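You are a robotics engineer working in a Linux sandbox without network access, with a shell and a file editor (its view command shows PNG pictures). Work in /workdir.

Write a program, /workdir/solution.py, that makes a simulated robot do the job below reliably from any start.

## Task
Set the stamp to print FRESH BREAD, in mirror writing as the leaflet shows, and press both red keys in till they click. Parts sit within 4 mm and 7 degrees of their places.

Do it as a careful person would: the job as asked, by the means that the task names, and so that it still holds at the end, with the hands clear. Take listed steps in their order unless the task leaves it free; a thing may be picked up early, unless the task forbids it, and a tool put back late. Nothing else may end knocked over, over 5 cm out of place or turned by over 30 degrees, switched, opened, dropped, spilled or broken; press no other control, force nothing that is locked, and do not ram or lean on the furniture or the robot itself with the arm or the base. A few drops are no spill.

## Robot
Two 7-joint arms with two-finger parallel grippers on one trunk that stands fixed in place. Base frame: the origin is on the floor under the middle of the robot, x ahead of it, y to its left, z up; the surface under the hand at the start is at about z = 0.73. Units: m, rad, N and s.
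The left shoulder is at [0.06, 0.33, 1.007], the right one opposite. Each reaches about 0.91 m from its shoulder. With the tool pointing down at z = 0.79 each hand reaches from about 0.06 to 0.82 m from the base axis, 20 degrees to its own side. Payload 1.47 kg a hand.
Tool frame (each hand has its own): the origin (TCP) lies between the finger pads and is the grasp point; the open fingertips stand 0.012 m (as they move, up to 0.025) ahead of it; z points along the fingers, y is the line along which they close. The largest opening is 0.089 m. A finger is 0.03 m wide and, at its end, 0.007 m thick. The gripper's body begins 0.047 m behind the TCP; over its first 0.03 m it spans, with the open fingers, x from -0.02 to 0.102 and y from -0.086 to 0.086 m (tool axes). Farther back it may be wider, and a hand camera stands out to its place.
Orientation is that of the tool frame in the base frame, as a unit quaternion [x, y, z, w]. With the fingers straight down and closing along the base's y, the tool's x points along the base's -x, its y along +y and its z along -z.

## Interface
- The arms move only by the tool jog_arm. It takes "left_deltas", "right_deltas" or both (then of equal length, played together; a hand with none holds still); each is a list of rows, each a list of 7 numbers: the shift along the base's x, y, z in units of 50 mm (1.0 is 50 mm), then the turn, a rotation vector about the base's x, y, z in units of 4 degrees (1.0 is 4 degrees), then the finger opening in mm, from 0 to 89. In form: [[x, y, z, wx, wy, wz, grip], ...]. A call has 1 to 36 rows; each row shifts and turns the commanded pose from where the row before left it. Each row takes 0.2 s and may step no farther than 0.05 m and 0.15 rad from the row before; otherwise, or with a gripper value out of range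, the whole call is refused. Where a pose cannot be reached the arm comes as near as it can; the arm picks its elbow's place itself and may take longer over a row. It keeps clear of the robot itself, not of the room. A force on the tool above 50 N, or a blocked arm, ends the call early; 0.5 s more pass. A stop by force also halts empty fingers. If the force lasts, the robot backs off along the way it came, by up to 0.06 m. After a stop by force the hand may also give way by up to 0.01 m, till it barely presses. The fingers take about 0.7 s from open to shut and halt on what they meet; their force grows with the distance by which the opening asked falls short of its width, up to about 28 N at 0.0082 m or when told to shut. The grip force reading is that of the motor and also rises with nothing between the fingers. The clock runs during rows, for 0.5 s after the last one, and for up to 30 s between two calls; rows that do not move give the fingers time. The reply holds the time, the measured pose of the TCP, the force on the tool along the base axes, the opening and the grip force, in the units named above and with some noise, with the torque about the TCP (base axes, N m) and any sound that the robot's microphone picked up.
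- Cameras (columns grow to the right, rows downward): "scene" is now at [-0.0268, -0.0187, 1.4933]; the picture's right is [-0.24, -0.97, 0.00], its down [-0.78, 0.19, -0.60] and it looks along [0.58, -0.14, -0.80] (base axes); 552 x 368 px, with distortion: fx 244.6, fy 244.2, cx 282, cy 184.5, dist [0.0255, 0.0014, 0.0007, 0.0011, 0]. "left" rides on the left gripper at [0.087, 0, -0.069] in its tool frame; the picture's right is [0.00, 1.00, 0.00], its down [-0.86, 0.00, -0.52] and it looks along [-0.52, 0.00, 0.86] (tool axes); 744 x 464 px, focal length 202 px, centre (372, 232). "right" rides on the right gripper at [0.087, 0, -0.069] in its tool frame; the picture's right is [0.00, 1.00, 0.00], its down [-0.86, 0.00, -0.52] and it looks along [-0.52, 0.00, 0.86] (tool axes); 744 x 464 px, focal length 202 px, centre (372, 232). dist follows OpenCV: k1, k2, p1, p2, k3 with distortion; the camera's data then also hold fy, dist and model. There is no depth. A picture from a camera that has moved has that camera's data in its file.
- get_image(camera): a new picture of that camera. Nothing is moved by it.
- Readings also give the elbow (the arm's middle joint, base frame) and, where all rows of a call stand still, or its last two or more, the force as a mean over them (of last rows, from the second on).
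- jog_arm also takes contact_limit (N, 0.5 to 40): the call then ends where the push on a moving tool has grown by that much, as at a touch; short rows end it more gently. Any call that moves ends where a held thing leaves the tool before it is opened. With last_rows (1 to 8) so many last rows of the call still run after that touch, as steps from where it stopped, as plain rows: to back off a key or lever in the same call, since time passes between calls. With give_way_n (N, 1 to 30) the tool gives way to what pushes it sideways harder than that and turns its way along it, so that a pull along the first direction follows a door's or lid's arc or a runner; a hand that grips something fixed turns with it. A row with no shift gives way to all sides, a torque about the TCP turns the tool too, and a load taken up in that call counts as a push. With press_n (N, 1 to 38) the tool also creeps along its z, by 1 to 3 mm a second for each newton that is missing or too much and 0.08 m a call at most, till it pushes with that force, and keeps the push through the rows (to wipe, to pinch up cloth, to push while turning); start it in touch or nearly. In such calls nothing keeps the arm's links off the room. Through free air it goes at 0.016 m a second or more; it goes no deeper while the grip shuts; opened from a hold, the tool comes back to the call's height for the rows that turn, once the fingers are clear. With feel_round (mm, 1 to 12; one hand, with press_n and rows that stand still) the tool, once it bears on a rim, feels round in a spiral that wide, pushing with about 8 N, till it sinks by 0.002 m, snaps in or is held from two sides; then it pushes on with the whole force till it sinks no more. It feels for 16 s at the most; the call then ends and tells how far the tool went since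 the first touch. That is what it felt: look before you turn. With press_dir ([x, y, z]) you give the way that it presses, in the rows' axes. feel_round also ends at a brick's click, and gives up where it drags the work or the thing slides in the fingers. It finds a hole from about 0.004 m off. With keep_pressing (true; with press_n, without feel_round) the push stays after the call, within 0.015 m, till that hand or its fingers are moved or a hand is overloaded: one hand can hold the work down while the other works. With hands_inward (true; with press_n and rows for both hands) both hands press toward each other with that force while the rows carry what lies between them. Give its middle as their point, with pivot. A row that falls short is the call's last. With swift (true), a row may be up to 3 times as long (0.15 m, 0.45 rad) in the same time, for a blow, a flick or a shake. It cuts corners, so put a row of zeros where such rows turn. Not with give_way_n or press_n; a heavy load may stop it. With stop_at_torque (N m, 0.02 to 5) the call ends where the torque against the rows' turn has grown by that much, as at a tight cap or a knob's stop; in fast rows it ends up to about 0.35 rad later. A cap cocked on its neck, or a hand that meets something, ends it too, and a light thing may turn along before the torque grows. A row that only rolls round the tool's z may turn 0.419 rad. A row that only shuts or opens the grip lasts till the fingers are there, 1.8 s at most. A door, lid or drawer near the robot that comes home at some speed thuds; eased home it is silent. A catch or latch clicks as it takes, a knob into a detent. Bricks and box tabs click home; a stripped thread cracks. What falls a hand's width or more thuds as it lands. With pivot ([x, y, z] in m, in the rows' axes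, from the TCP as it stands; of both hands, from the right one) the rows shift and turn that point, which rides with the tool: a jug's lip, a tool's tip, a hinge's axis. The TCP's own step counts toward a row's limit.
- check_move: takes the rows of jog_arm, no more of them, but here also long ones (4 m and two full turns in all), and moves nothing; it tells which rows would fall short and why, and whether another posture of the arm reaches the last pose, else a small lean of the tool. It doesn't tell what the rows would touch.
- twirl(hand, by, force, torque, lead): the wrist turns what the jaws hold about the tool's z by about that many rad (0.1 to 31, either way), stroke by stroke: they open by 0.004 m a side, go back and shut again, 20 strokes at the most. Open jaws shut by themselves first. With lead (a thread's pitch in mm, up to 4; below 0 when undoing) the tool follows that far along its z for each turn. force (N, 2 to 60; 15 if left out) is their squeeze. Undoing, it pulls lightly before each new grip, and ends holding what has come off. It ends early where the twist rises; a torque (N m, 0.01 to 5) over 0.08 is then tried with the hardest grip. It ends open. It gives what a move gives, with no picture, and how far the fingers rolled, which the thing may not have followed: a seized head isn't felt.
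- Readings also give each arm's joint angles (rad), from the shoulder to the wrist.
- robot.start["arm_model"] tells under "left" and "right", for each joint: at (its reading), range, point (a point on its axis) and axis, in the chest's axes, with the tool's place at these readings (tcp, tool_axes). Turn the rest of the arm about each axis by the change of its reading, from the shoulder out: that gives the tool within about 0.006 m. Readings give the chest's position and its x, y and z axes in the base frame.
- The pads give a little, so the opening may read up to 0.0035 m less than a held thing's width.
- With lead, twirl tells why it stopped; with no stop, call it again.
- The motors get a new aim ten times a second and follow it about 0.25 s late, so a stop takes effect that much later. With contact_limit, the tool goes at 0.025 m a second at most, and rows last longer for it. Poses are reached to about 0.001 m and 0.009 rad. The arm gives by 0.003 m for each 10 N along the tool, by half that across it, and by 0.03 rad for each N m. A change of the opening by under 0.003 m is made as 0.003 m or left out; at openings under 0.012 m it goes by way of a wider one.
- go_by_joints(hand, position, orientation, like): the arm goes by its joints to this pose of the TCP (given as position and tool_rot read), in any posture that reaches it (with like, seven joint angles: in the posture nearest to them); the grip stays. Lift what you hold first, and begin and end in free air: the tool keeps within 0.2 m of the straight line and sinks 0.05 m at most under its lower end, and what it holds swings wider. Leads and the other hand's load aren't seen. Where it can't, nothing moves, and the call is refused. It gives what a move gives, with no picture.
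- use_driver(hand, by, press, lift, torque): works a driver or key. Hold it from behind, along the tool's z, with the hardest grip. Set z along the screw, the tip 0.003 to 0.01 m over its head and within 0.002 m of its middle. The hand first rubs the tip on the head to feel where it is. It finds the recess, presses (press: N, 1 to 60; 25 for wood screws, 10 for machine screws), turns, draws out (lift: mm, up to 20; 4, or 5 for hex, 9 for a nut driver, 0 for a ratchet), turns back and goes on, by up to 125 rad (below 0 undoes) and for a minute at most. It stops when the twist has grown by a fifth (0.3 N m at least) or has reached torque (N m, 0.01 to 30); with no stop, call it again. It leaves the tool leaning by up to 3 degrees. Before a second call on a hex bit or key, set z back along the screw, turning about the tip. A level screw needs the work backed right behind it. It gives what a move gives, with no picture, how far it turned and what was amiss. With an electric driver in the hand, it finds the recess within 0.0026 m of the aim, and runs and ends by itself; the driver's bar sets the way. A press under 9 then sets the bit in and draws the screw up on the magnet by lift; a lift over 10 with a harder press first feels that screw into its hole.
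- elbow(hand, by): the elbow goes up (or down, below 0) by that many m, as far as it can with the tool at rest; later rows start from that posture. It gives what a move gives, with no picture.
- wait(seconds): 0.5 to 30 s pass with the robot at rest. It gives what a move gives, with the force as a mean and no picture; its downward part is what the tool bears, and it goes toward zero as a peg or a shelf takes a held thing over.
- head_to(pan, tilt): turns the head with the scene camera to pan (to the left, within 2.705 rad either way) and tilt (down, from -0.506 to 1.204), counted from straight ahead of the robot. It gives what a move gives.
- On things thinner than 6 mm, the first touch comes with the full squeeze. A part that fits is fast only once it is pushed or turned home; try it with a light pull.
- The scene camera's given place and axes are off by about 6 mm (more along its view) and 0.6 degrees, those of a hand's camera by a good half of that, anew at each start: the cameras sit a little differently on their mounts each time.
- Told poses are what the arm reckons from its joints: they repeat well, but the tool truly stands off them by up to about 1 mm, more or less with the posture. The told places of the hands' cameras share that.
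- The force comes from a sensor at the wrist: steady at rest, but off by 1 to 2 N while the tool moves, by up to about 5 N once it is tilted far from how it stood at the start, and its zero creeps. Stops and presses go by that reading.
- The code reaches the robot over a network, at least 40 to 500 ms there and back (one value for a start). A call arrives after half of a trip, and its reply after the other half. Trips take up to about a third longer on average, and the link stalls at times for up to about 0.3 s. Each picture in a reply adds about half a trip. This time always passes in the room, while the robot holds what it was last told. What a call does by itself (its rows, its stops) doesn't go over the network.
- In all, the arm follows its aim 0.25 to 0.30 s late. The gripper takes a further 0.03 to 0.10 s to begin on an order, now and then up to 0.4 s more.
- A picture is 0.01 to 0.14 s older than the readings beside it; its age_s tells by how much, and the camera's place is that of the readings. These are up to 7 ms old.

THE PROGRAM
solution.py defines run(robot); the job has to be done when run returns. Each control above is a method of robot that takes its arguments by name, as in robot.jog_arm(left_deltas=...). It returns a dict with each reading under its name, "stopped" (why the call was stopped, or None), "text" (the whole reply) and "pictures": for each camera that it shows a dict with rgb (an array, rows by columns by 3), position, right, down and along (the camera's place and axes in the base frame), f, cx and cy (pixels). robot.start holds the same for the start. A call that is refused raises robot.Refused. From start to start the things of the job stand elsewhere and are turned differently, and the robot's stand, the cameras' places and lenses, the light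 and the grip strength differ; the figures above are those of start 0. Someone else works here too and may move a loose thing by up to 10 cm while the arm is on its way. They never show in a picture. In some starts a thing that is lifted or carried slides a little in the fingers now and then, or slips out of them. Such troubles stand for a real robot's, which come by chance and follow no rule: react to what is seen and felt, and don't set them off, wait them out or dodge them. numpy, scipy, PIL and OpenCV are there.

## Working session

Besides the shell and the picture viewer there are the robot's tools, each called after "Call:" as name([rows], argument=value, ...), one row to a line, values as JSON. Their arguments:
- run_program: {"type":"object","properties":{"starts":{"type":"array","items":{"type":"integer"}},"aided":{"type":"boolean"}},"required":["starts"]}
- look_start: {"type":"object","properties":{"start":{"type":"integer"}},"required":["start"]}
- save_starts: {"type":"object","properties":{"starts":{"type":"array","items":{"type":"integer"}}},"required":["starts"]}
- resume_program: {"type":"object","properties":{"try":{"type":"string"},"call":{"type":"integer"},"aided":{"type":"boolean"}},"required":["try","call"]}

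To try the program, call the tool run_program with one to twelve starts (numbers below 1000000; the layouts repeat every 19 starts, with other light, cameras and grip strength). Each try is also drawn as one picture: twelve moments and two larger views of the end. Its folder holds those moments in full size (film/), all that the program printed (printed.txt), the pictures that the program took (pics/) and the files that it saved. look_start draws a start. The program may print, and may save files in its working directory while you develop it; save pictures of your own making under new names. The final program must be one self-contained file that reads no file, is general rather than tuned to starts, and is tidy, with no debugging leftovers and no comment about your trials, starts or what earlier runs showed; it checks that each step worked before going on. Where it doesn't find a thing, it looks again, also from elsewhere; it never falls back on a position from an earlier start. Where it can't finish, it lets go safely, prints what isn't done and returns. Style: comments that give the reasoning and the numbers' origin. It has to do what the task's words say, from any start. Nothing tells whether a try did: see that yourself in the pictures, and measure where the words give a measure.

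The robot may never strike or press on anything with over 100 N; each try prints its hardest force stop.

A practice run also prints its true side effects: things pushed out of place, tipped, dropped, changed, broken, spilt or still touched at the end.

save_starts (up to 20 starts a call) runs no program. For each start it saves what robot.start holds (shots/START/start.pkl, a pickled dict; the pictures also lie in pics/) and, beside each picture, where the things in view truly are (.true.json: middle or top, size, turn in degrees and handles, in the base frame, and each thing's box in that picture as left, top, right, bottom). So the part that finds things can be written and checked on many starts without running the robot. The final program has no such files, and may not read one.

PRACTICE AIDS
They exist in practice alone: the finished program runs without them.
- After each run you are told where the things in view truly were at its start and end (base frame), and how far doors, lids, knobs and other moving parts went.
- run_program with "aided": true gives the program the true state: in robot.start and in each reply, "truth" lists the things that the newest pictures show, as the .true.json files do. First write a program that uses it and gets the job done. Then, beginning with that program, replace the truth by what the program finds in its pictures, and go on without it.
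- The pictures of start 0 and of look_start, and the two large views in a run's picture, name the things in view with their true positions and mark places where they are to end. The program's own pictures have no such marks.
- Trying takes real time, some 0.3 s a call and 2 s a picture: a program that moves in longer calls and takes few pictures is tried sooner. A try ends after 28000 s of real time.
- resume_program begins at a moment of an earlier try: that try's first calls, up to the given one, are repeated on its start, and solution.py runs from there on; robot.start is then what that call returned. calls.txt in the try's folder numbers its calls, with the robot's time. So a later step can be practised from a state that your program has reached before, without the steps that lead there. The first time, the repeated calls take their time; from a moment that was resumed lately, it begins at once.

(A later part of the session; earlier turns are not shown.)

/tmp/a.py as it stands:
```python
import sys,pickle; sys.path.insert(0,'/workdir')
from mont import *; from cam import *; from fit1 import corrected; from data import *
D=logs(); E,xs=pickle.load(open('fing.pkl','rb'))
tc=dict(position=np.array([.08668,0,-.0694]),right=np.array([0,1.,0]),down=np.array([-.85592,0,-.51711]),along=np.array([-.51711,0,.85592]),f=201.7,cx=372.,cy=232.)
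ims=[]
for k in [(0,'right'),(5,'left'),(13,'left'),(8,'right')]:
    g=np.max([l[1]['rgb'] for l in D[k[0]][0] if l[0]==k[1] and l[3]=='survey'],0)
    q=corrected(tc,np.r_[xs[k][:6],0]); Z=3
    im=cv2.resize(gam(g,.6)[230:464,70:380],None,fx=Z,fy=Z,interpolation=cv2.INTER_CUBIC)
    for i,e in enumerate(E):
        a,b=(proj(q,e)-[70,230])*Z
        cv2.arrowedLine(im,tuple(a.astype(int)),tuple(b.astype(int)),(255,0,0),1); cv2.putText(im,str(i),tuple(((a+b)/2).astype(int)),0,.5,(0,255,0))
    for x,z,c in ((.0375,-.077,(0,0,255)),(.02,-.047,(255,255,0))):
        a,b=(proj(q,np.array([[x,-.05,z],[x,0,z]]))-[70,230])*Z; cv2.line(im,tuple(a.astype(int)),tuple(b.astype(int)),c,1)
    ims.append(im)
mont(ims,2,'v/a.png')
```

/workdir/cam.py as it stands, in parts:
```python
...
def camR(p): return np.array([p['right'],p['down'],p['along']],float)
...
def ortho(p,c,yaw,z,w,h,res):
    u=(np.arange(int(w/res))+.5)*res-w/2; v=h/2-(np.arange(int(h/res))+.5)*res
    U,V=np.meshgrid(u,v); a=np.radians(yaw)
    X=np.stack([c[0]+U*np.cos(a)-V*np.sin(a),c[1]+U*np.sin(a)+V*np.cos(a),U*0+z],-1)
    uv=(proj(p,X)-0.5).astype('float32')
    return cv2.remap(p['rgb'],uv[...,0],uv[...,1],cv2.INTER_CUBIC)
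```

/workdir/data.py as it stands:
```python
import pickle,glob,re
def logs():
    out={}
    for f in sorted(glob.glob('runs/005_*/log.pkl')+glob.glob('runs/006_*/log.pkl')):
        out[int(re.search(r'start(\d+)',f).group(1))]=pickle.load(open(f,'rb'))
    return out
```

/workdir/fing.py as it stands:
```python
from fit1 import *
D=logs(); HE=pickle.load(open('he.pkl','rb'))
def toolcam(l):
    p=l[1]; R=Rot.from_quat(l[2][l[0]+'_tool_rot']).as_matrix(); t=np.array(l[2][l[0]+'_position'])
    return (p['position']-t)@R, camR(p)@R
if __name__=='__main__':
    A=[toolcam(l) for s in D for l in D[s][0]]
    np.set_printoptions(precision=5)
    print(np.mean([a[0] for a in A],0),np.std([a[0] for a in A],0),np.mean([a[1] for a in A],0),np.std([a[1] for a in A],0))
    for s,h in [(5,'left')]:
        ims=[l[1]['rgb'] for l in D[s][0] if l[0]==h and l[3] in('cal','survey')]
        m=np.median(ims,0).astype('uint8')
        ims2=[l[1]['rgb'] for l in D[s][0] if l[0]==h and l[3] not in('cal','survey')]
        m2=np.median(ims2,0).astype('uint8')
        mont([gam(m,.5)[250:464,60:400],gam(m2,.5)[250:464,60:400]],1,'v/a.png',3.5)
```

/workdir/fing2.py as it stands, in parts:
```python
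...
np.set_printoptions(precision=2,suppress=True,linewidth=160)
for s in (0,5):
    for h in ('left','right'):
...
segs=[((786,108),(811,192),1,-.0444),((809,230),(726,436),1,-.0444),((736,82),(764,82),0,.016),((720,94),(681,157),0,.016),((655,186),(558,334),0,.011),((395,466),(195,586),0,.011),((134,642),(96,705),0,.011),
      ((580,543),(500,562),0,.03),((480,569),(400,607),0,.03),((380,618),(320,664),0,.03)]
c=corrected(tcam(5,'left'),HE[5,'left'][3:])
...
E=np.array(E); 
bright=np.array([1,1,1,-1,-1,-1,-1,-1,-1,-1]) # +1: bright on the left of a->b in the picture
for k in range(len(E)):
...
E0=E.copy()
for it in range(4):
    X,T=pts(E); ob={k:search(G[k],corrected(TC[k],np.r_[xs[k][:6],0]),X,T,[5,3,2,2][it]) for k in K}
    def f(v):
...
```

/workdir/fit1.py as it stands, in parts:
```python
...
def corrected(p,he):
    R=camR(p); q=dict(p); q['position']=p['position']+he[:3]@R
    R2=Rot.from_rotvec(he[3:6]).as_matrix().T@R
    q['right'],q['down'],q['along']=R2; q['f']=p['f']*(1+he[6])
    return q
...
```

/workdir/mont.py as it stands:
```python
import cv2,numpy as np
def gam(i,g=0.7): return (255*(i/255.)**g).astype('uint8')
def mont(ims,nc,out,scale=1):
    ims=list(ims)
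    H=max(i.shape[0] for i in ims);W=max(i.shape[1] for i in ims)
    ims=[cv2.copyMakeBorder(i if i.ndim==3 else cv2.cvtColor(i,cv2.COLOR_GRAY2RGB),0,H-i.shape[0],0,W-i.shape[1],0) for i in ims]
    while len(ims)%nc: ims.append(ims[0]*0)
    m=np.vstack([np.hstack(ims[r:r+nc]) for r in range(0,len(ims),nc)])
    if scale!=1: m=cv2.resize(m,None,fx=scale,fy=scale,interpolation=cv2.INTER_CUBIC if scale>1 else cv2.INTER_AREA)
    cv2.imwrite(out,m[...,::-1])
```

View /workdir/v/a.png

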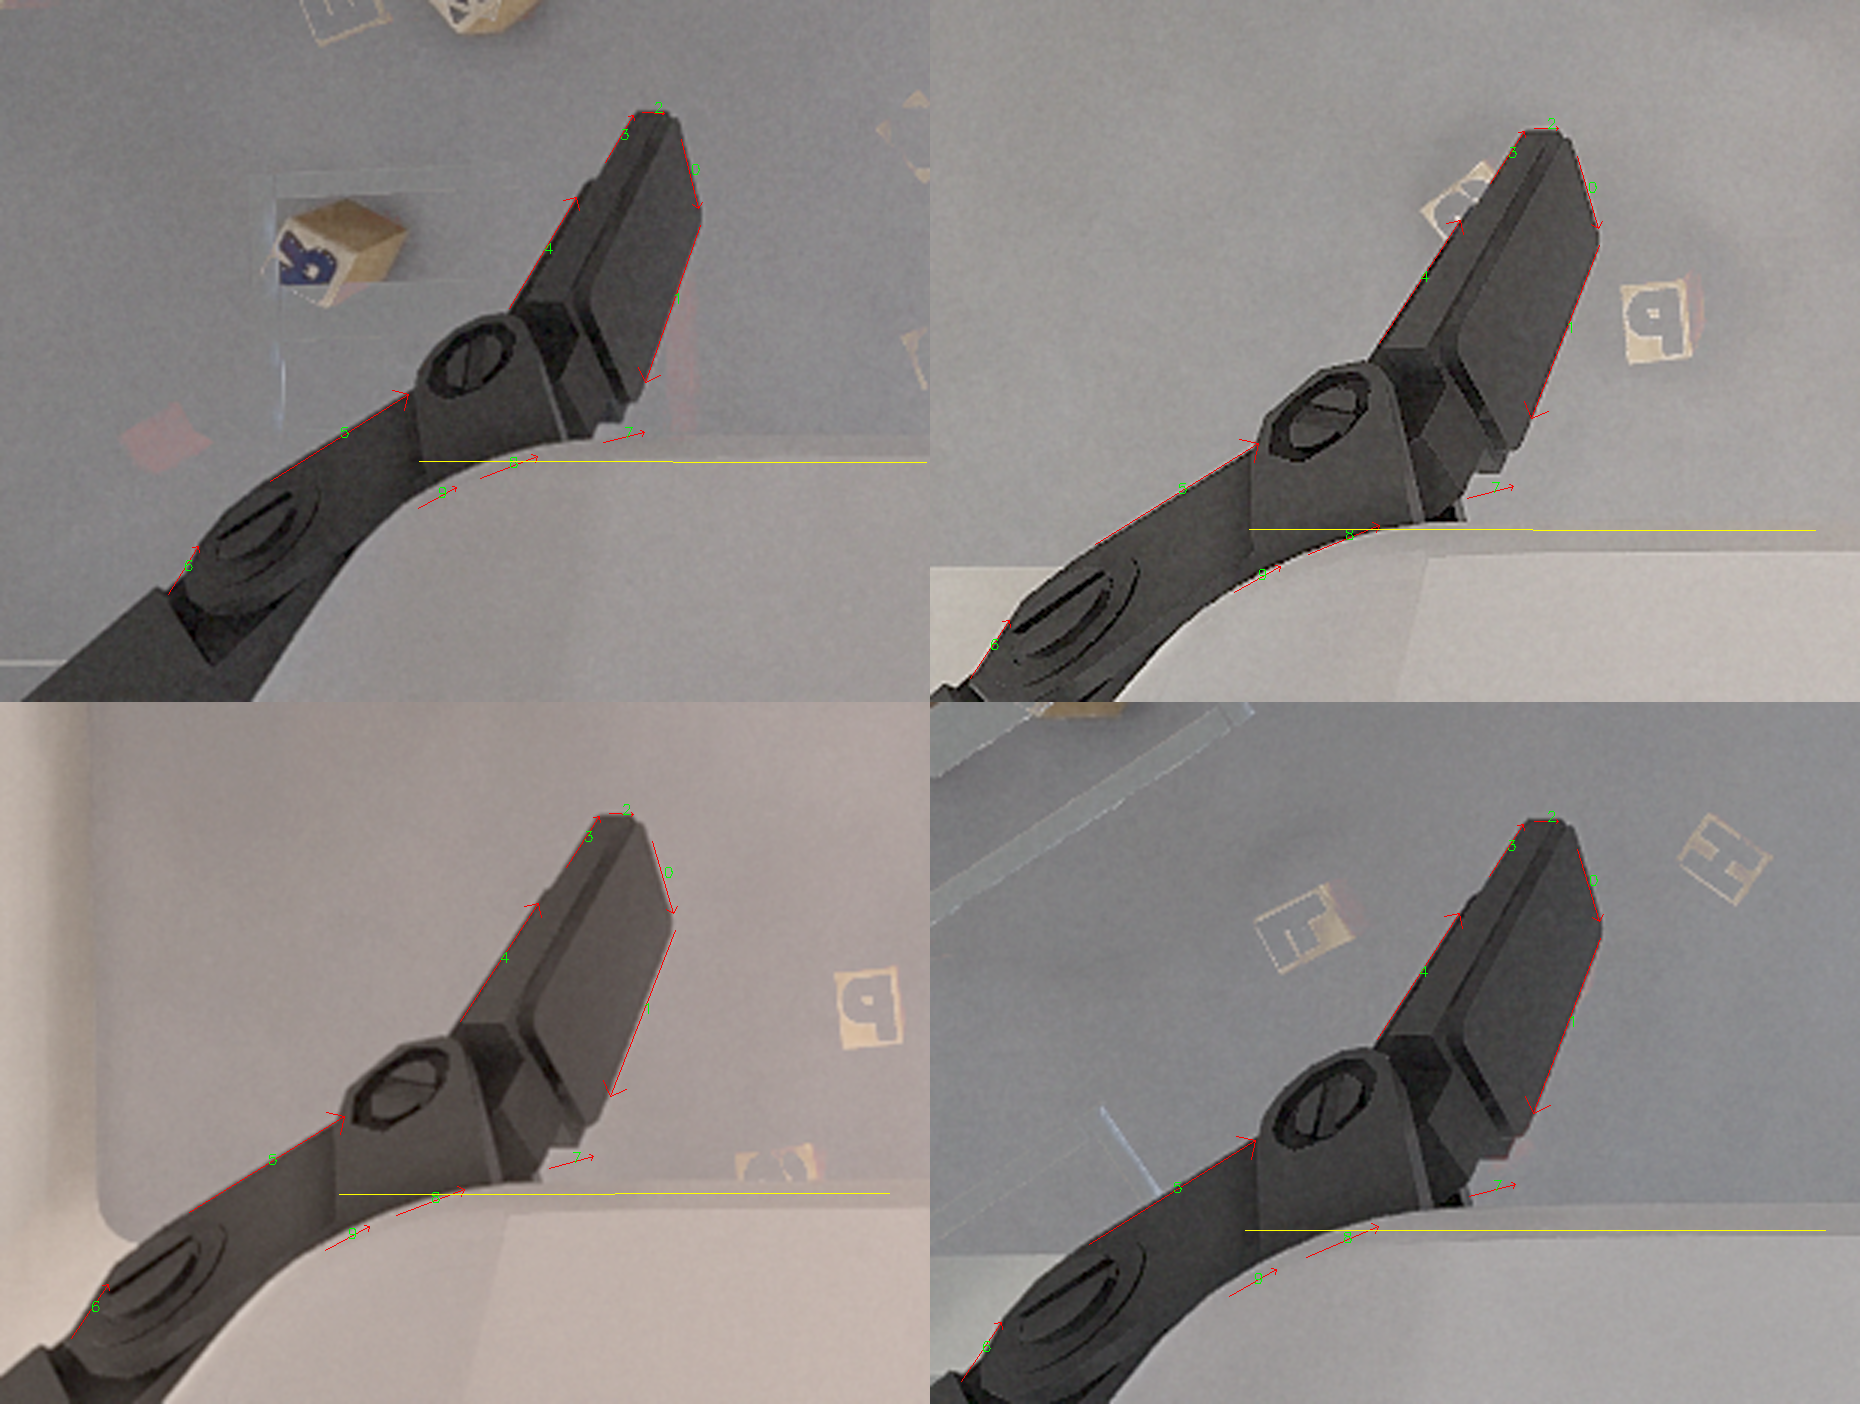

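```bash
cd /workdir; python3 - <<'E'
s=open('fing2.py').read()
s=s.replace("bright=np.array([1,1,1,-1,-1,-1,-1,-1,-1,-1])","bright=np.array([1,1,1,-1,-1,-1,-1,1,1,1])")
s=s.replace("((580,543),(500,562),0,.03),((480,569),(400,607),0,.03),((380,618),(320,664),0,.03)]","((560,538),(480,549),0,.036),((460,554),(385,583),0,.036),((365,593),(300,636),0,.036)]")
s=s.replace("[5,3,2,2][it]","[9,6,4,3,2,2][it]").replace("for it in range(4)","for it in range(6)").replace("fing.pkl","fing3.pkl")
s=s.replace("for s in (0,5):","for s in ():")
open('fing3.py','w').write(s)
E
time python3 fing3.py; sed -i 's/fing.pkl/fing3.pkl/' /tmp/a.py; python3 /tmp/a.py; python3 -c "
import cv2; i=cv2.imread('v/a.png'); cv2.imwrite('v/a.png',cv2.resize(i,None,fx=.6,fy=.6,interpolation=cv2.INTER_AREA))"
```

```text
[[  9.46 -44.02   9.31  -9.56 -44.03   9.23]
 [-13.11 -44.01   7.79 -13.22 -43.98 -22.81]
 [ 15.59 -49.76   9.56  15.3  -45.67   9.62]
 [ 16.75 -50.82  -4.01  16.59 -50.84   7.6 ]
 [  9.07 -57.54 -24.18   9.07 -57.44  -4.46]
 [  8.99 -72.6  -44.29   9.35 -63.51 -35.52]
 [  7.2  -76.04 -53.49   7.61 -76.4  -49.84]
 [ 25.25 -28.86 -47.75  24.8  -33.17 -47.89]
 [ 24.88 -35.02 -48.15  24.8  -38.43 -48.86]
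 [ 24.76 -40.75 -49.64  24.65 -43.2  -50.74]]
(0, 'left') [-2.33 -3.8   4.11] [-0.01  0.02  0.01] solo-joint [ 0.02  0.11 -0.06] [0.1  0.   0.01] b 0.03 0.07 0.89 vs stampBA [-0.28 -0.34 -0.32 -0.25]
(0, 'right') [-2.42  0.36 -6.24] [-0.    0.17 -0.25] solo-joint [-0.02  0.04 -0.02] [ 0.03  0.01 -0.  ] b 0.07 0.08 0.96 vs stampBA [-0.25 -0.09 -0.13 -0.11]
(1, 'left') [-3.72  0.35 -9.83] [-0.23  0.22  0.14] solo-joint [ 0.    0.03 -0.03] [ 0.03 -0.01 -0.  ] b 0.12 0.08 0.99 vs stampBA [-0.1   0.47 -0.09  0.39]
(13, 'left') [ 1.76  1.14 -1.07] [-0.31 -0.09  0.15] solo-joint [ 0.01  0.08 -0.05] [ 0.08 -0.01  0.  ] b 0.0 0.07 0.98 vs stampBA [-0.14 -0.5  -0.37  0.05]
(13, 'right') [-2.6   1.58 -1.87] [-0.01  0.19 -0.3 ] solo-joint [-0.01  0.07 -0.05] [ 0.07  0.01 -0.  ] b -0.13 0.08 0.97 vs stampBA [-0.84  0.08 -0.49 -0.07]
(15, 'right') [-2.36 -1.49  2.99] [0.04 0.25 0.11] solo-joint [ 0.    0.03 -0.01] [0.02 0.   0.  ] b 0.03 0.08 0.94 vs stampBA [-0.14 -0.09 -0.1  -0.15]
(17, 'left') [ 0.69 -1.57 -4.76] [0.19 0.22 0.15] solo-joint [-0.01  0.1  -0.07] [ 0.09  0.   -0.  ] b 0.03 0.09 0.98 vs stampBA [-0.58 -0.01 -0.47 -0.  ]
(17, 'right') [ 0.45 -0.25  0.51] [-0.21  0.1  -0.05] solo-joint [ 0.01 -0.07  0.05] [-0.07  0.    0.01] b -0.25 0.1 0.99 vs stampBA [ 0.5  -0.35  0.27 -0.22]
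(2, 'right') [1.44 0.02 0.37] [-0.05 -0.11 -0.26] solo-joint [-0.   -0.08  0.05] [-0.08  0.01  0.  ] b -0.09 0.11 0.99 vs stampBA [ 0.56 -0.05  0.45 -0.19]
(4, 'left') [-1.49 -0.31 10.38] [-0.08 -0.07 -0.07] solo-joint [ 0.   -0.05  0.02] [-0.05  0.    0.  ] b 0.02 0.07 0.79 vs stampBA [ 0.12 -0.01  0.14 -0.07]
(4, 'right') [-1.75 -4.51 -0.89] [-0.02  0.43 -0.16] solo-joint [ 0.02 -0.08  0.06] [-0.08 -0.    0.01] b -0.0 0.07 0.97 vs stampBA [ 0.09 -0.07  0.28 -0.07]
(5, 'left') [ 1.6  -0.61 -0.23] [ 0.36  0.12 -0.18] solo-joint [-0.01 -0.1   0.07] [-0.1 -0.  -0. ] b 0.17 0.08 1.0 vs stampBA [0.93 0.38 0.75 0.27]
(5, 'right') [ 3.87 -2.62 -5.67] [ 0.09  0.06 -0.16] solo-joint [ 0.    0.02 -0.  ] [0.01 0.01 0.  ] b -0.24 0.08 0.96 vs stampBA [-0.32 -0.14 -0.13 -0.15]
(6, 'left') [-1.09  3.41 -1.48] [ 0.21  0.12 -0.17] solo-joint [ 0.01  0.06 -0.04] [ 0.06 -0.01  0.  ] b -0.09 0.07 0.98 vs stampBA [-0.36 -0.1  -0.27  0.02]
(6, 'right') [-1.93 -0.12  0.51] [-0.02 -0.27 -0.64] solo-joint [ 0.   -0.04  0.03] [-0.04  0.    0.  ] b 0.06 0.09 1.0 vs stampBA [ 0.28  0.06  0.18 -0.19]
(8, 'left') [ 3.22 -1.56 -4.64] [0.28 0.28 0.3 ] solo-joint [-0.   -0.09  0.05] [-0.08  0.01  0.  ] b 0.11 0.07 1.0 vs stampBA [ 0.88 -0.26  0.72 -0.14]
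(8, 'right') [ 0.37 -0.25  1.61] [-0.53  0.35 -0.2 ] solo-joint [ 0.01  0.01 -0.01] [0.01 0.   0.  ] b 0.13 0.1 0.99 vs stampBA [ 0.06 -0.24 -0.02 -0.16]
real	0m20.946s
user	0m31.490s
sys	0m0.349s
```

View /workdir/v/a.png

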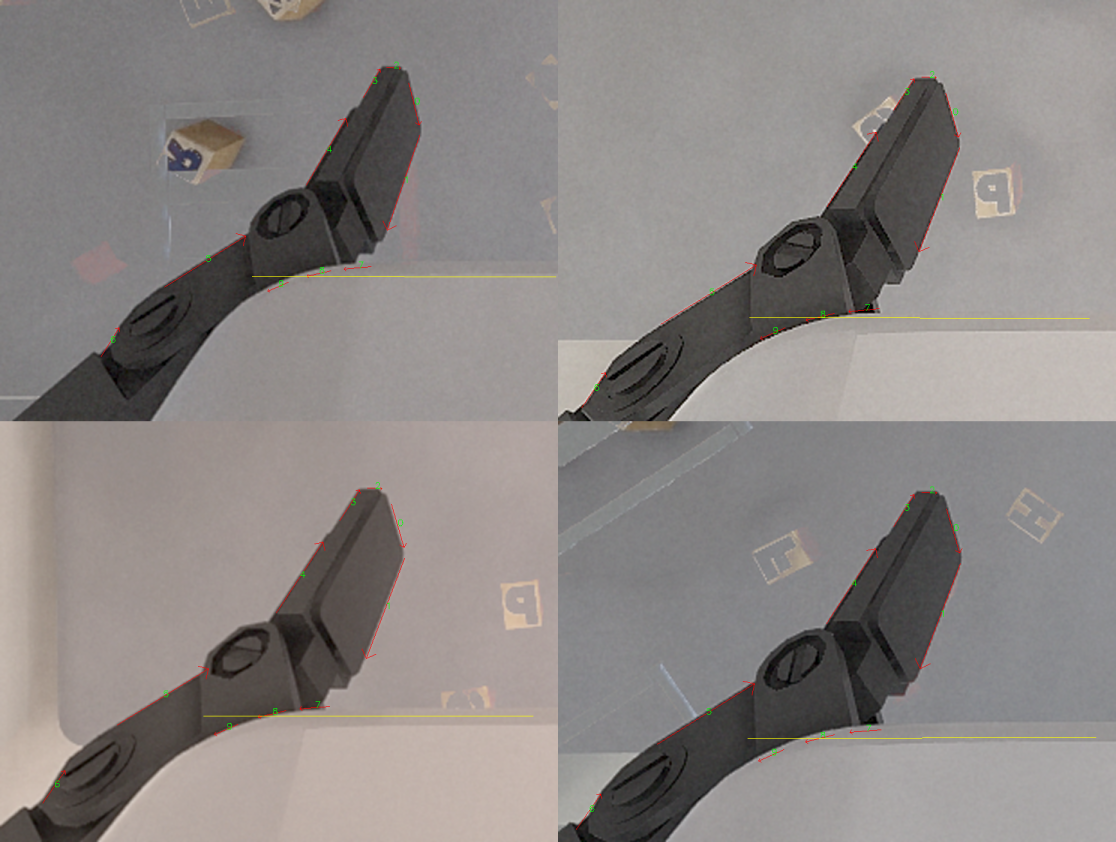

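```bash
cd /workdir; cat > /tmp/a.py <<'E'
import sys,pickle; sys.path.insert(0,'/workdir')
from data import *; from cam import *; import numpy as np
from scipy.spatial.transform import Rotation as Rot
np.set_printoptions(precision=2,suppress=True,linewidth=160)
N=np.array([[0,1,0],[-.85592,0,-.51711],[-.51711,0,.85592]])
def tc(l):
    h,p,r,_=l; R=Rot.from_quat(r[h+'_tool_rot']).as_matrix()
    return np.r_[(p['position']-np.array(r[h+'_position']))@R*1e3,np.degrees(Rot.from_matrix(camR(p)@R@N.T).as_rotvec())]
for s,(L,T) in logs().items():
    for h in ('left','right'):
        A=np.array([tc(l) for l in L if l[0]==h]); print(s,h,A.mean(0),A.std(0))
for f in ('007','010'):
    for l in pickle.load(open(f'runs/{f}_start0/log.pkl','rb')): print(tc(l))
print(l[1]['right'],l[1]['position'],l[1].keys())
E
python3 /tmp/a.py
```

```text
0 left [ 86.56  -0.29 -69.04   0.04   0.03  -0.06] [0.49 0.65 0.29 0.09 0.07 0.05]
0 right [ 86.7    0.04 -70.07   0.01   0.03  -0.02] [0.29 0.5  0.31 0.06 0.07 0.17]
1 left [ 86.08   0.31 -68.37   0.02   0.03  -0.01] [0.55 0.36 0.25 0.06 0.06 0.06]
1 right [ 87.04   0.05 -69.81   0.02   0.02  -0.05] [0.39 0.28 0.27 0.05 0.09 0.06]
13 left [ 86.46   0.23 -68.95   0.04  -0.04   0.02] [0.38 0.43 0.36 0.06 0.06 0.06]
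13 right [ 86.86   0.11 -69.74   0.03   0.01   0.03] [0.28 0.39 0.19 0.08 0.05 0.07]
15 left [ 86.47  -0.03 -69.03  -0.02  -0.03   0.08] [0.41 0.45 0.22 0.05 0.05 0.05]
15 right [ 86.86   0.   -69.78  -0.02  -0.02   0.09] [0.28 0.27 0.23 0.07 0.04 0.05]
17 left [ 86.47   0.03 -69.03  -0.     0.03  -0.01] [0.51 0.47 0.3  0.08 0.05 0.05]
17 right [ 86.72  -0.07 -70.02  -0.     0.02  -0.02] [0.36 0.43 0.28 0.03 0.05 0.02]
2 left [ 86.88   0.04 -68.98   0.01  -0.01  -0.02] [0.47 0.35 0.47 0.08 0.05 0.09]
2 right [ 86.74  -0.17 -69.99  -0.01   0.01  -0.03] [0.33 0.35 0.25 0.07 0.07 0.06]
4 left [ 86.72  -0.04 -68.9   -0.03   0.02  -0.06] [0.41 0.5  0.24 0.07 0.07 0.11]
4 right [ 86.69  -0.04 -69.94  -0.04   0.    -0.04] [0.29 0.23 0.27 0.07 0.06 0.05]
5 left [ 86.8    0.06 -69.13  -0.05  -0.01   0.  ] [0.45 0.68 0.3  0.09 0.1  0.07]
5 right [ 86.72   0.   -69.69  -0.02   0.03  -0.  ] [0.32 0.3  0.33 0.08 0.11 0.09]
6 left [ 86.72  -0.03 -69.21   0.01  -0.    -0.01] [0.37 0.42 0.43 0.06 0.05 0.06]
6 right [ 86.71  -0.   -69.76   0.01   0.06  -0.02] [0.35 0.25 0.29 0.06 0.06 0.06]
8 left [ 86.84  -0.13 -68.72   0.01  -0.01   0.03] [0.44 0.6  0.28 0.05 0.04 0.06]
8 right [ 86.7   -0.07 -70.09  -0.    -0.01   0.02] [0.34 0.32 0.17 0.04 0.05 0.07]
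[ 87.07  -0.33 -70.38  -0.01  -0.13  -0.02]
[ 87.07  -0.33 -70.38  -0.02  -0.13   0.  ]
[ 87.07  -0.33 -70.48  -0.02  -0.13   0.01]
[ 87.2   -0.02 -70.18  -0.02  -0.05  -0.13]
[ 86.88  -0.02 -69.98  -0.02  -0.02  -0.11]
[ 87.04   0.14 -69.78  -0.01   0.    -0.1 ]
[ 86.3    0.05 -70.11  -0.03   0.1   -0.06]
[ 86.53   0.2  -70.02   0.     0.1   -0.06]
[ 86.24   0.08 -69.94  -0.1    0.14  -0.08]
[ 87.29   0.2  -69.67   0.07   0.04  -0.11]
[ 86.86   0.3  -70.     0.08  -0.02  -0.09]
[ 87.59   0.2  -69.75   0.     0.03  -0.09]
[ 86.3    0.22 -69.85   0.01  -0.01  -0.01]
[ 86.39   0.42 -69.55   0.12  -0.     0.  ]
[ 86.9   -0.13 -70.1   -0.12   0.02  -0.07]
[ 86.23  -0.41 -69.97  -0.02   0.16  -0.11]
[ 86.03  -0.52 -70.17  -0.15   0.06  -0.02]
[ 86.41  -0.11 -69.66  -0.08   0.14   0.01]
[ 87.02  -0.27 -69.66  -0.06   0.06   0.01]
[-0.05  1.    0.  ] [ 0.55 -0.13  0.92] dict_keys(['position', 'right', 'down', 'along', 'f', 'cx', 'cy', 'age_s', 'rgb'])
```

```bash
cd /workdir; cat > gl1.py <<'E'
import pickle,numpy as np,cv2
from data import *; from mont import *; from cam import *; from fit1 import corrected
D=logs(); E,xs=pickle.load(open('fing3.pkl','rb'))
ims={}; RES=.0002
for s,(L,T) in D.items():
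    for h,p,r,t in L:
        if isinstance(t,dict) and 'letter' in t['name'] and (s,h) in xs:
            q=corrected(p,np.r_[xs[s,h][:6],0]); d=q['position']-t['centre']
            if (s,t['name'][7]) in ((2,'r'),(4,'a'),(17,'e')): continue
            im=ortho(q,t['centre'],t['yaw'],.7565,.032,.038,RES).astype('float32')
            ims.setdefault(t['name'][7],[]).append((im,np.degrees(np.arctan2(np.hypot(*d[:2]),d[2]))))
out=[];G={}
mask=np.zeros((190,160),'uint8'); mask[24:166,24:136]=1
for k in sorted(ims):
    v=[]
    for im,ang in ims[k]:
        R=im[...,0]; lo,hi=np.percentile(R[mask>0],[15,88]); v.append(np.clip((hi-R)/(hi-lo),-.1,1.1).astype('float32'))
    ref=np.mean(v,0)
    for it in range(4):
        al=[];sh=[]
        for f in v:
            W=np.eye(2,3,dtype='float32'); cc,W=cv2.findTransformECC(ref[24:166,24:136].copy(),f,W+np.float32([[0,0,24],[0,0,24]]),cv2.MOTION_EUCLIDEAN,(3,100,1e-6),None,5)
            W[:,2]-=W[:,:2]@[24,24]; al.append(cv2.warpAffine(f,W,(160,190),flags=cv2.INTER_LINEAR|cv2.WARP_INVERSE_MAP)); sh.append(W@[80,95,1]-[80,95])
        ref=np.mean(al,0)
    b=((cv2.resize(ref,None,fx=2,fy=2)>.55)&(cv2.resize(mask,None,fx=2,fy=2)>0)).astype('uint8'); b=cv2.morphologyEx(b,cv2.MORPH_OPEN,np.ones((7,7)))
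    cs=[c for c in cv2.findContours(b,cv2.RETR_CCOMP,cv2.CHAIN_APPROX_NONE)[0] if cv2.contourArea(c)>200]
    P=[(cv2.approxPolyDP(c,3.0,True)[:,0]+.5-[160,190])*[.1,-.1] for c in cs]; A=np.vstack(P)
    print(k,len(v),'bbox',A.min(0).round(1),A.max(0).round(1),'shift',(np.mean(sh,0)*.2).round(2),(np.std(sh,0)*.2).round(2),[len(p) for p in P])
    G[k]=P; o=cv2.cvtColor((np.clip(1-ref,0,1)*255).astype('uint8'),cv2.COLOR_GRAY2RGB); o=cv2.resize(o,None,fx=2,fy=2)
    cv2.polylines(o,[(p*[10,-10]+[160,190]).astype('int32') for p in P],True,(255,0,0)); out.append(o)
mont(out,5,'v/a.png'); pickle.dump(G,open('glyph.pkl','wb'))
E
python3 gl1.py; fc-list 2>/dev/null | head; find / -iname "*DejaVu*" 2>/dev/null | head -3
```

```text
a 9 bbox [ -8.6 -11.4] [ 9.  11.4] shift [0.   0.03] [0.64 0.63] [12]
b 8 bbox [ -9.6 -11.2] [ 9.  11.2] shift [-0.1   0.01] [0.63 0.38] [17, 6, 7]
d 8 bbox [ -9.4 -11.4] [ 9.8 10.9] shift [0.   0.03] [0.65 0.46] [11, 10]
e 15 bbox [ -9.5 -11.4] [ 9.2 11.2] shift [-0.14  0.03] [0.82 0.45] [20]
f 9 bbox [ -9.  -11.4] [10.  11.2] shift [-0.05 -0.03] [0.58 0.77] [18]
h 9 bbox [ -9.9 -11. ] [ 9.2 11.5] shift [-0.   -0.04] [0.7  0.67] [22]
n 9 bbox [ -9.2 -11. ] [10.  11.6] shift [ 0.02 -0.01] [0.63 0.21] [20]
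p 8 bbox [ -9.8 -11.5] [ 9.5 11.4] shift [0.08 0.03] [0.87 0.97] [14]
r 16 bbox [ -8.8 -11.6] [ 9.4 11. ] shift [-0.09  0.05] [0.64 0.82] [16, 7]
s 8 bbox [ -9.4 -11.2] [ 9.4 11.6] shift [ 0.13 -0.06] [0.99 0.73] [27]
```

View /workdir/v/a.png

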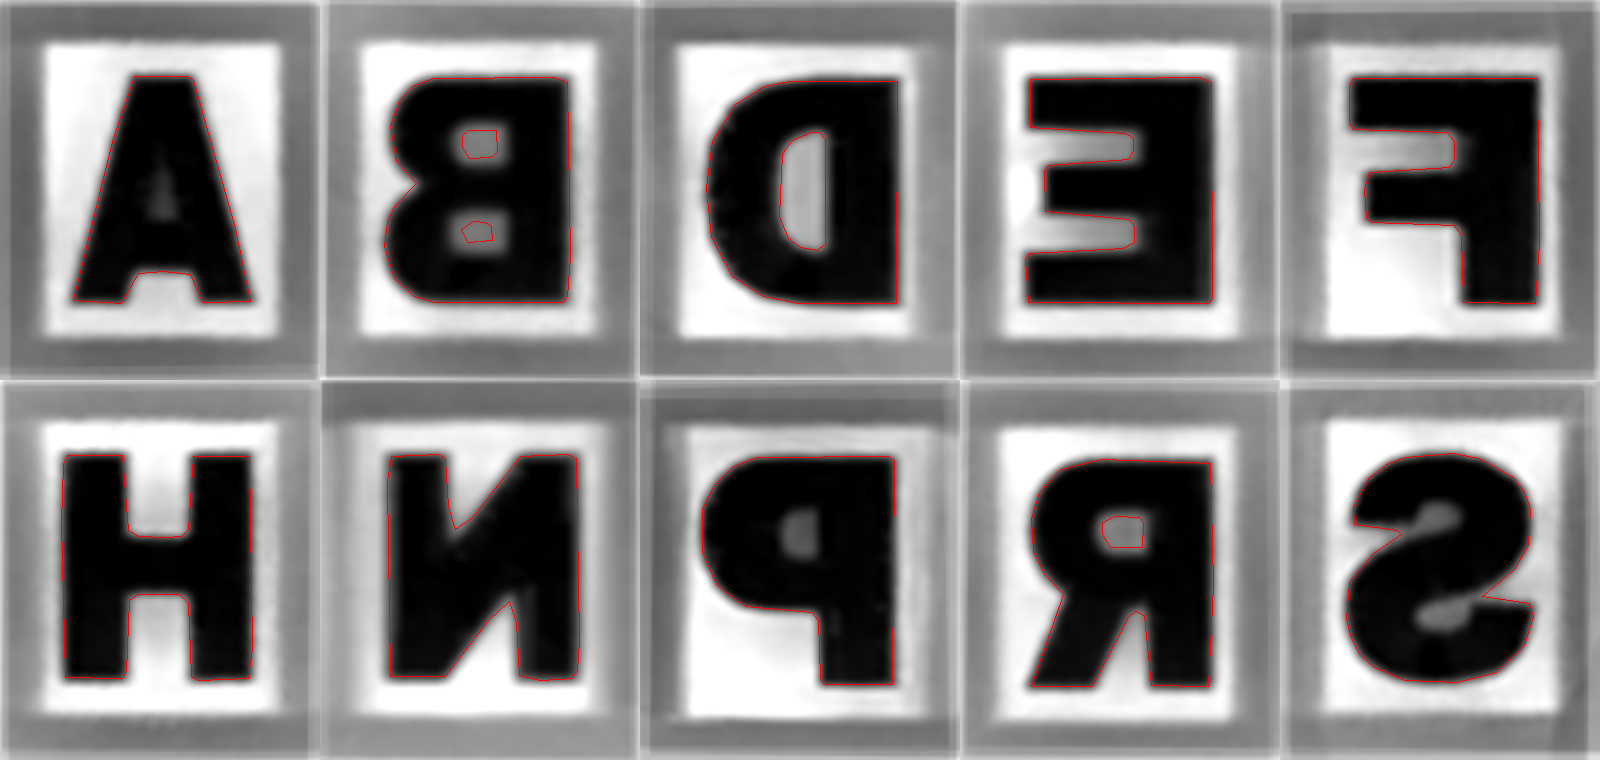

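```bash
cd /workdir; python3 - <<'E'
s=open('gl1.py').read()
s=s.replace("R=im[...,0]; lo,hi","R=(im[...,0]/im[...,2]); lo,hi")
s=s.replace("    b=((cv2.resize","    ref=np.percentile(al,35,axis=0).astype('float32'); ref=cv2.GaussianBlur(ref,(0,0),1.2)\n    b=((cv2.resize")
s=s.replace(">.55)",">.58)").replace("c,3.0,True","c,4.5,True").replace(">200]",">150]")
s+='''
for k,P in G.items():
    A=np.vstack(P); c=(A.min(0)+A.max(0))/2
    print(k.upper(),' / '.join(' '.join('%d,%d'%tuple(np.round((v-c)*10)) for v in p) for p in P))
'''
open('gl2.py','w').write(s)
E
python3 gl2.py; python3 -c "
import cv2; i=cv2.imread('v/a.png'); cv2.imwrite('v/a.png',cv2.resize(i,None,fx=.7,fy=.7,interpolation=cv2.INTER_AREA))"
```

```text
a 9 bbox [ -7.4 -10.6] [ 8.2 10.8] shift [-0.03  0.01] [0.74 0.6 ] [12, 6]
b 8 bbox [ -9.  -10.6] [ 8.2 10.8] shift [0. 0.] [0.67 0.35] [15, 8, 8]/workdir/gl2.py:17: RuntimeWarning: divide by zero encountered in divide
  R=(im[...,0]/im[...,2]); lo,hi=np.percentile(R[mask>0],[15,88]); v.append(np.clip((hi-R)/(hi-lo),-.1,1.1).astype('float32'))
/workdir/gl2.py:17: RuntimeWarning: invalid value encountered in divide
  R=(im[...,0]/im[...,2]); lo,hi=np.percentile(R[mask>0],[15,88]); v.append(np.clip((hi-R)/(hi-lo),-.1,1.1).astype('float32'))
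Traceback (most recent call last):
  File "/workdir/gl2.py", line 22, in <module>
    W=np.eye(2,3,dtype='float32'); cc,W=cv2.findTransformECC(ref[24:166,24:136].copy(),f,W+np.float32([[0,0,24],[0,0,24]]),cv2.MOTION_EUCLIDEAN,(3,100,1e-6),None,5)
                                        ~~~~~~~~~~~~~~~~~~~~^^^^^^^^^^^^^^^^^^^^^^^^^^^^^^^^^^^^^^^^^^^^^^^^^^^^^^^^^^^^^^^^^^^^^^^^^^^^^^^^^^^^^^^^^^^^^^^^^^^^^^^^
cv2.error: OpenCV(4.12.0) /io/opencv/modules/video/src/ecc.cpp:574: error: (-7:Iterations do not converge) NaN encountered. in function 'findTransformECC'
```

View /workdir/v/a.png

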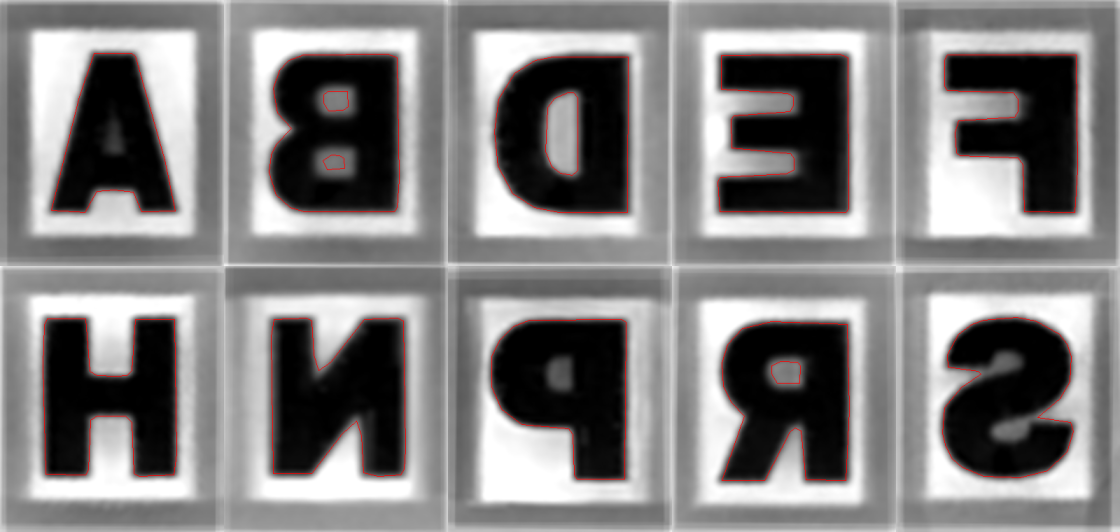

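```bash
cd /workdir; sed -i 's|R=(im\[...,0\]/im\[...,2\])|R=((im[...,0]+5)/(im[...,0]+im[...,2]+10))|; s/>.58)/>.5)/; s/al,35/al,40/' gl2.py; python3 gl2.py; python3 -c "
import cv2; i=cv2.imread('v/a.png'); cv2.imwrite('v/a.png',cv2.resize(i,None,fx=.7,fy=.7,interpolation=cv2.INTER_AREA))"
```

```text
a 9 bbox [ -7.6 -10.6] [ 8.2 10.8] shift [-0.03  0.01] [0.74 0.6 ] [13, 6]
b 8 bbox [ -8.8 -10.8] [ 8.2 10.6] shift [0.01 0.  ] [0.67 0.35] [14, 8, 8]
d 8 bbox [ -8.2 -10.8] [ 9.5 10.6] shift [-0.05 -0.01] [0.87 0.45] [12, 11]
e 15 bbox [ -8.8 -11. ] [ 8.4 10.8] shift [-0.1   0.02] [0.98 0.45] [23]
f 9 bbox [ -8.2 -11. ] [ 9.2 10.9] shift [-0.04 -0.04] [0.65 0.75] [17]
h 9 bbox [ -9.2 -10.2] [ 8.6 10.9] shift [ 0.01 -0.  ] [0.78 0.67] [22]
n 9 bbox [ -8.4 -10.2] [ 9.  10.9] shift [-0.02  0.01] [0.73 0.24] [17]
p 8 bbox [ -9.2 -10.6] [ 9.  10.9] shift [ 0.09 -0.  ] [1.07 0.99] [13, 8]
r 16 bbox [ -8.4 -11. ] [ 8.5 10.2] shift [ 0.03 -0.02] [0.74 0.79] [17, 8]
s 8 bbox [ -8.6 -10.6] [ 8.5 11. ] shift [ 0.05 -0.03] [1.07 0.75] [34]
A -18,106 -26,99 -78,-99 -70,-107 -50,-107 -28,-81 3,-76 31,-81 49,-105 74,-106 78,-100 29,95 17,107 / -1,16 7,11 17,-16 14,-27 2,-32 -13,-21
B 74,105 -41,106 -56,102 -74,84 -80,46 -58,4 -82,-32 -86,-64 -59,-99 34,-106 70,-105 80,-96 86,28 82,92 / -32,-31 -7,-16 24,-21 32,-29 32,-53 18,-65 -20,-64 -32,-51 / -28,56 -10,70 22,68 32,56 32,36 14,22 -17,26 -30,40
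D -48,93 -80,56 -89,16 -86,-35 -68,-75 -48,-95 -20,-106 76,-107 86,-77 89,-19 80,100 23,107 / 6,62 26,56 31,35 31,-46 26,-59 12,-66 -19,-56 -31,-42 -36,-20 -30,40 -15,55
E -78,105 -84,82 -72,68 7,65 23,58 27,43 18,28 -56,21 -66,13 -66,-4 -52,-18 17,-23 27,-34 28,-48 10,-64 -80,-70 -86,-80 -81,-104 -50,-109 78,-104 86,-89 82,100 56,109
F -80,106 -87,94 -82,70 8,62 23,48 21,28 8,16 -66,10 -67,-22 15,-32 24,-44 28,-104 42,-110 80,-106 87,-68 86,102 71,110
H -80,106 -90,56 -84,-103 -46,-106 -39,-95 -33,-32 -18,-22 13,-22 30,-27 38,-39 44,-103 80,-105 86,-94 90,-17 84,102 48,106 40,94 34,34 20,25 -17,25 -34,38 -41,104
N -80,104 -86,85 -84,-99 -72,-106 -44,-102 13,-32 34,-26 46,-48 51,-100 80,-103 86,-90 84,98 72,106 44,102 -11,35 -37,24 -49,102
P -60,96 -80,74 -91,42 -72,-14 -43,-34 21,-43 29,-54 37,-108 86,-106 91,78 86,100 60,108 -23,106 / -6,58 12,58 22,46 23,22 15,11 -8,11 -22,26 -20,46
R 74,105 -35,106 -58,99 -73,85 -84,55 -83,33 -52,-26 -77,-90 -74,-106 -34,-104 -2,-42 12,-32 31,-41 41,-104 69,-106 81,-100 84,76 / -25,55 -4,66 26,62 32,52 27,24 8,15 -17,20 -29,36
S 18,108 -41,102 -63,89 -76,66 -76,54 -61,46 -34,48 -9,66 8,66 19,54 10,38 -59,10 -82,-21 -86,-42 -74,-78 -56,-96 -26,-108 11,-108 56,-97 74,-84 86,-58 82,-44 56,-40 40,-42 12,-66 -15,-64 -26,-52 -13,-33 36,-21 58,-8 82,24 84,56 76,80 54,98
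```

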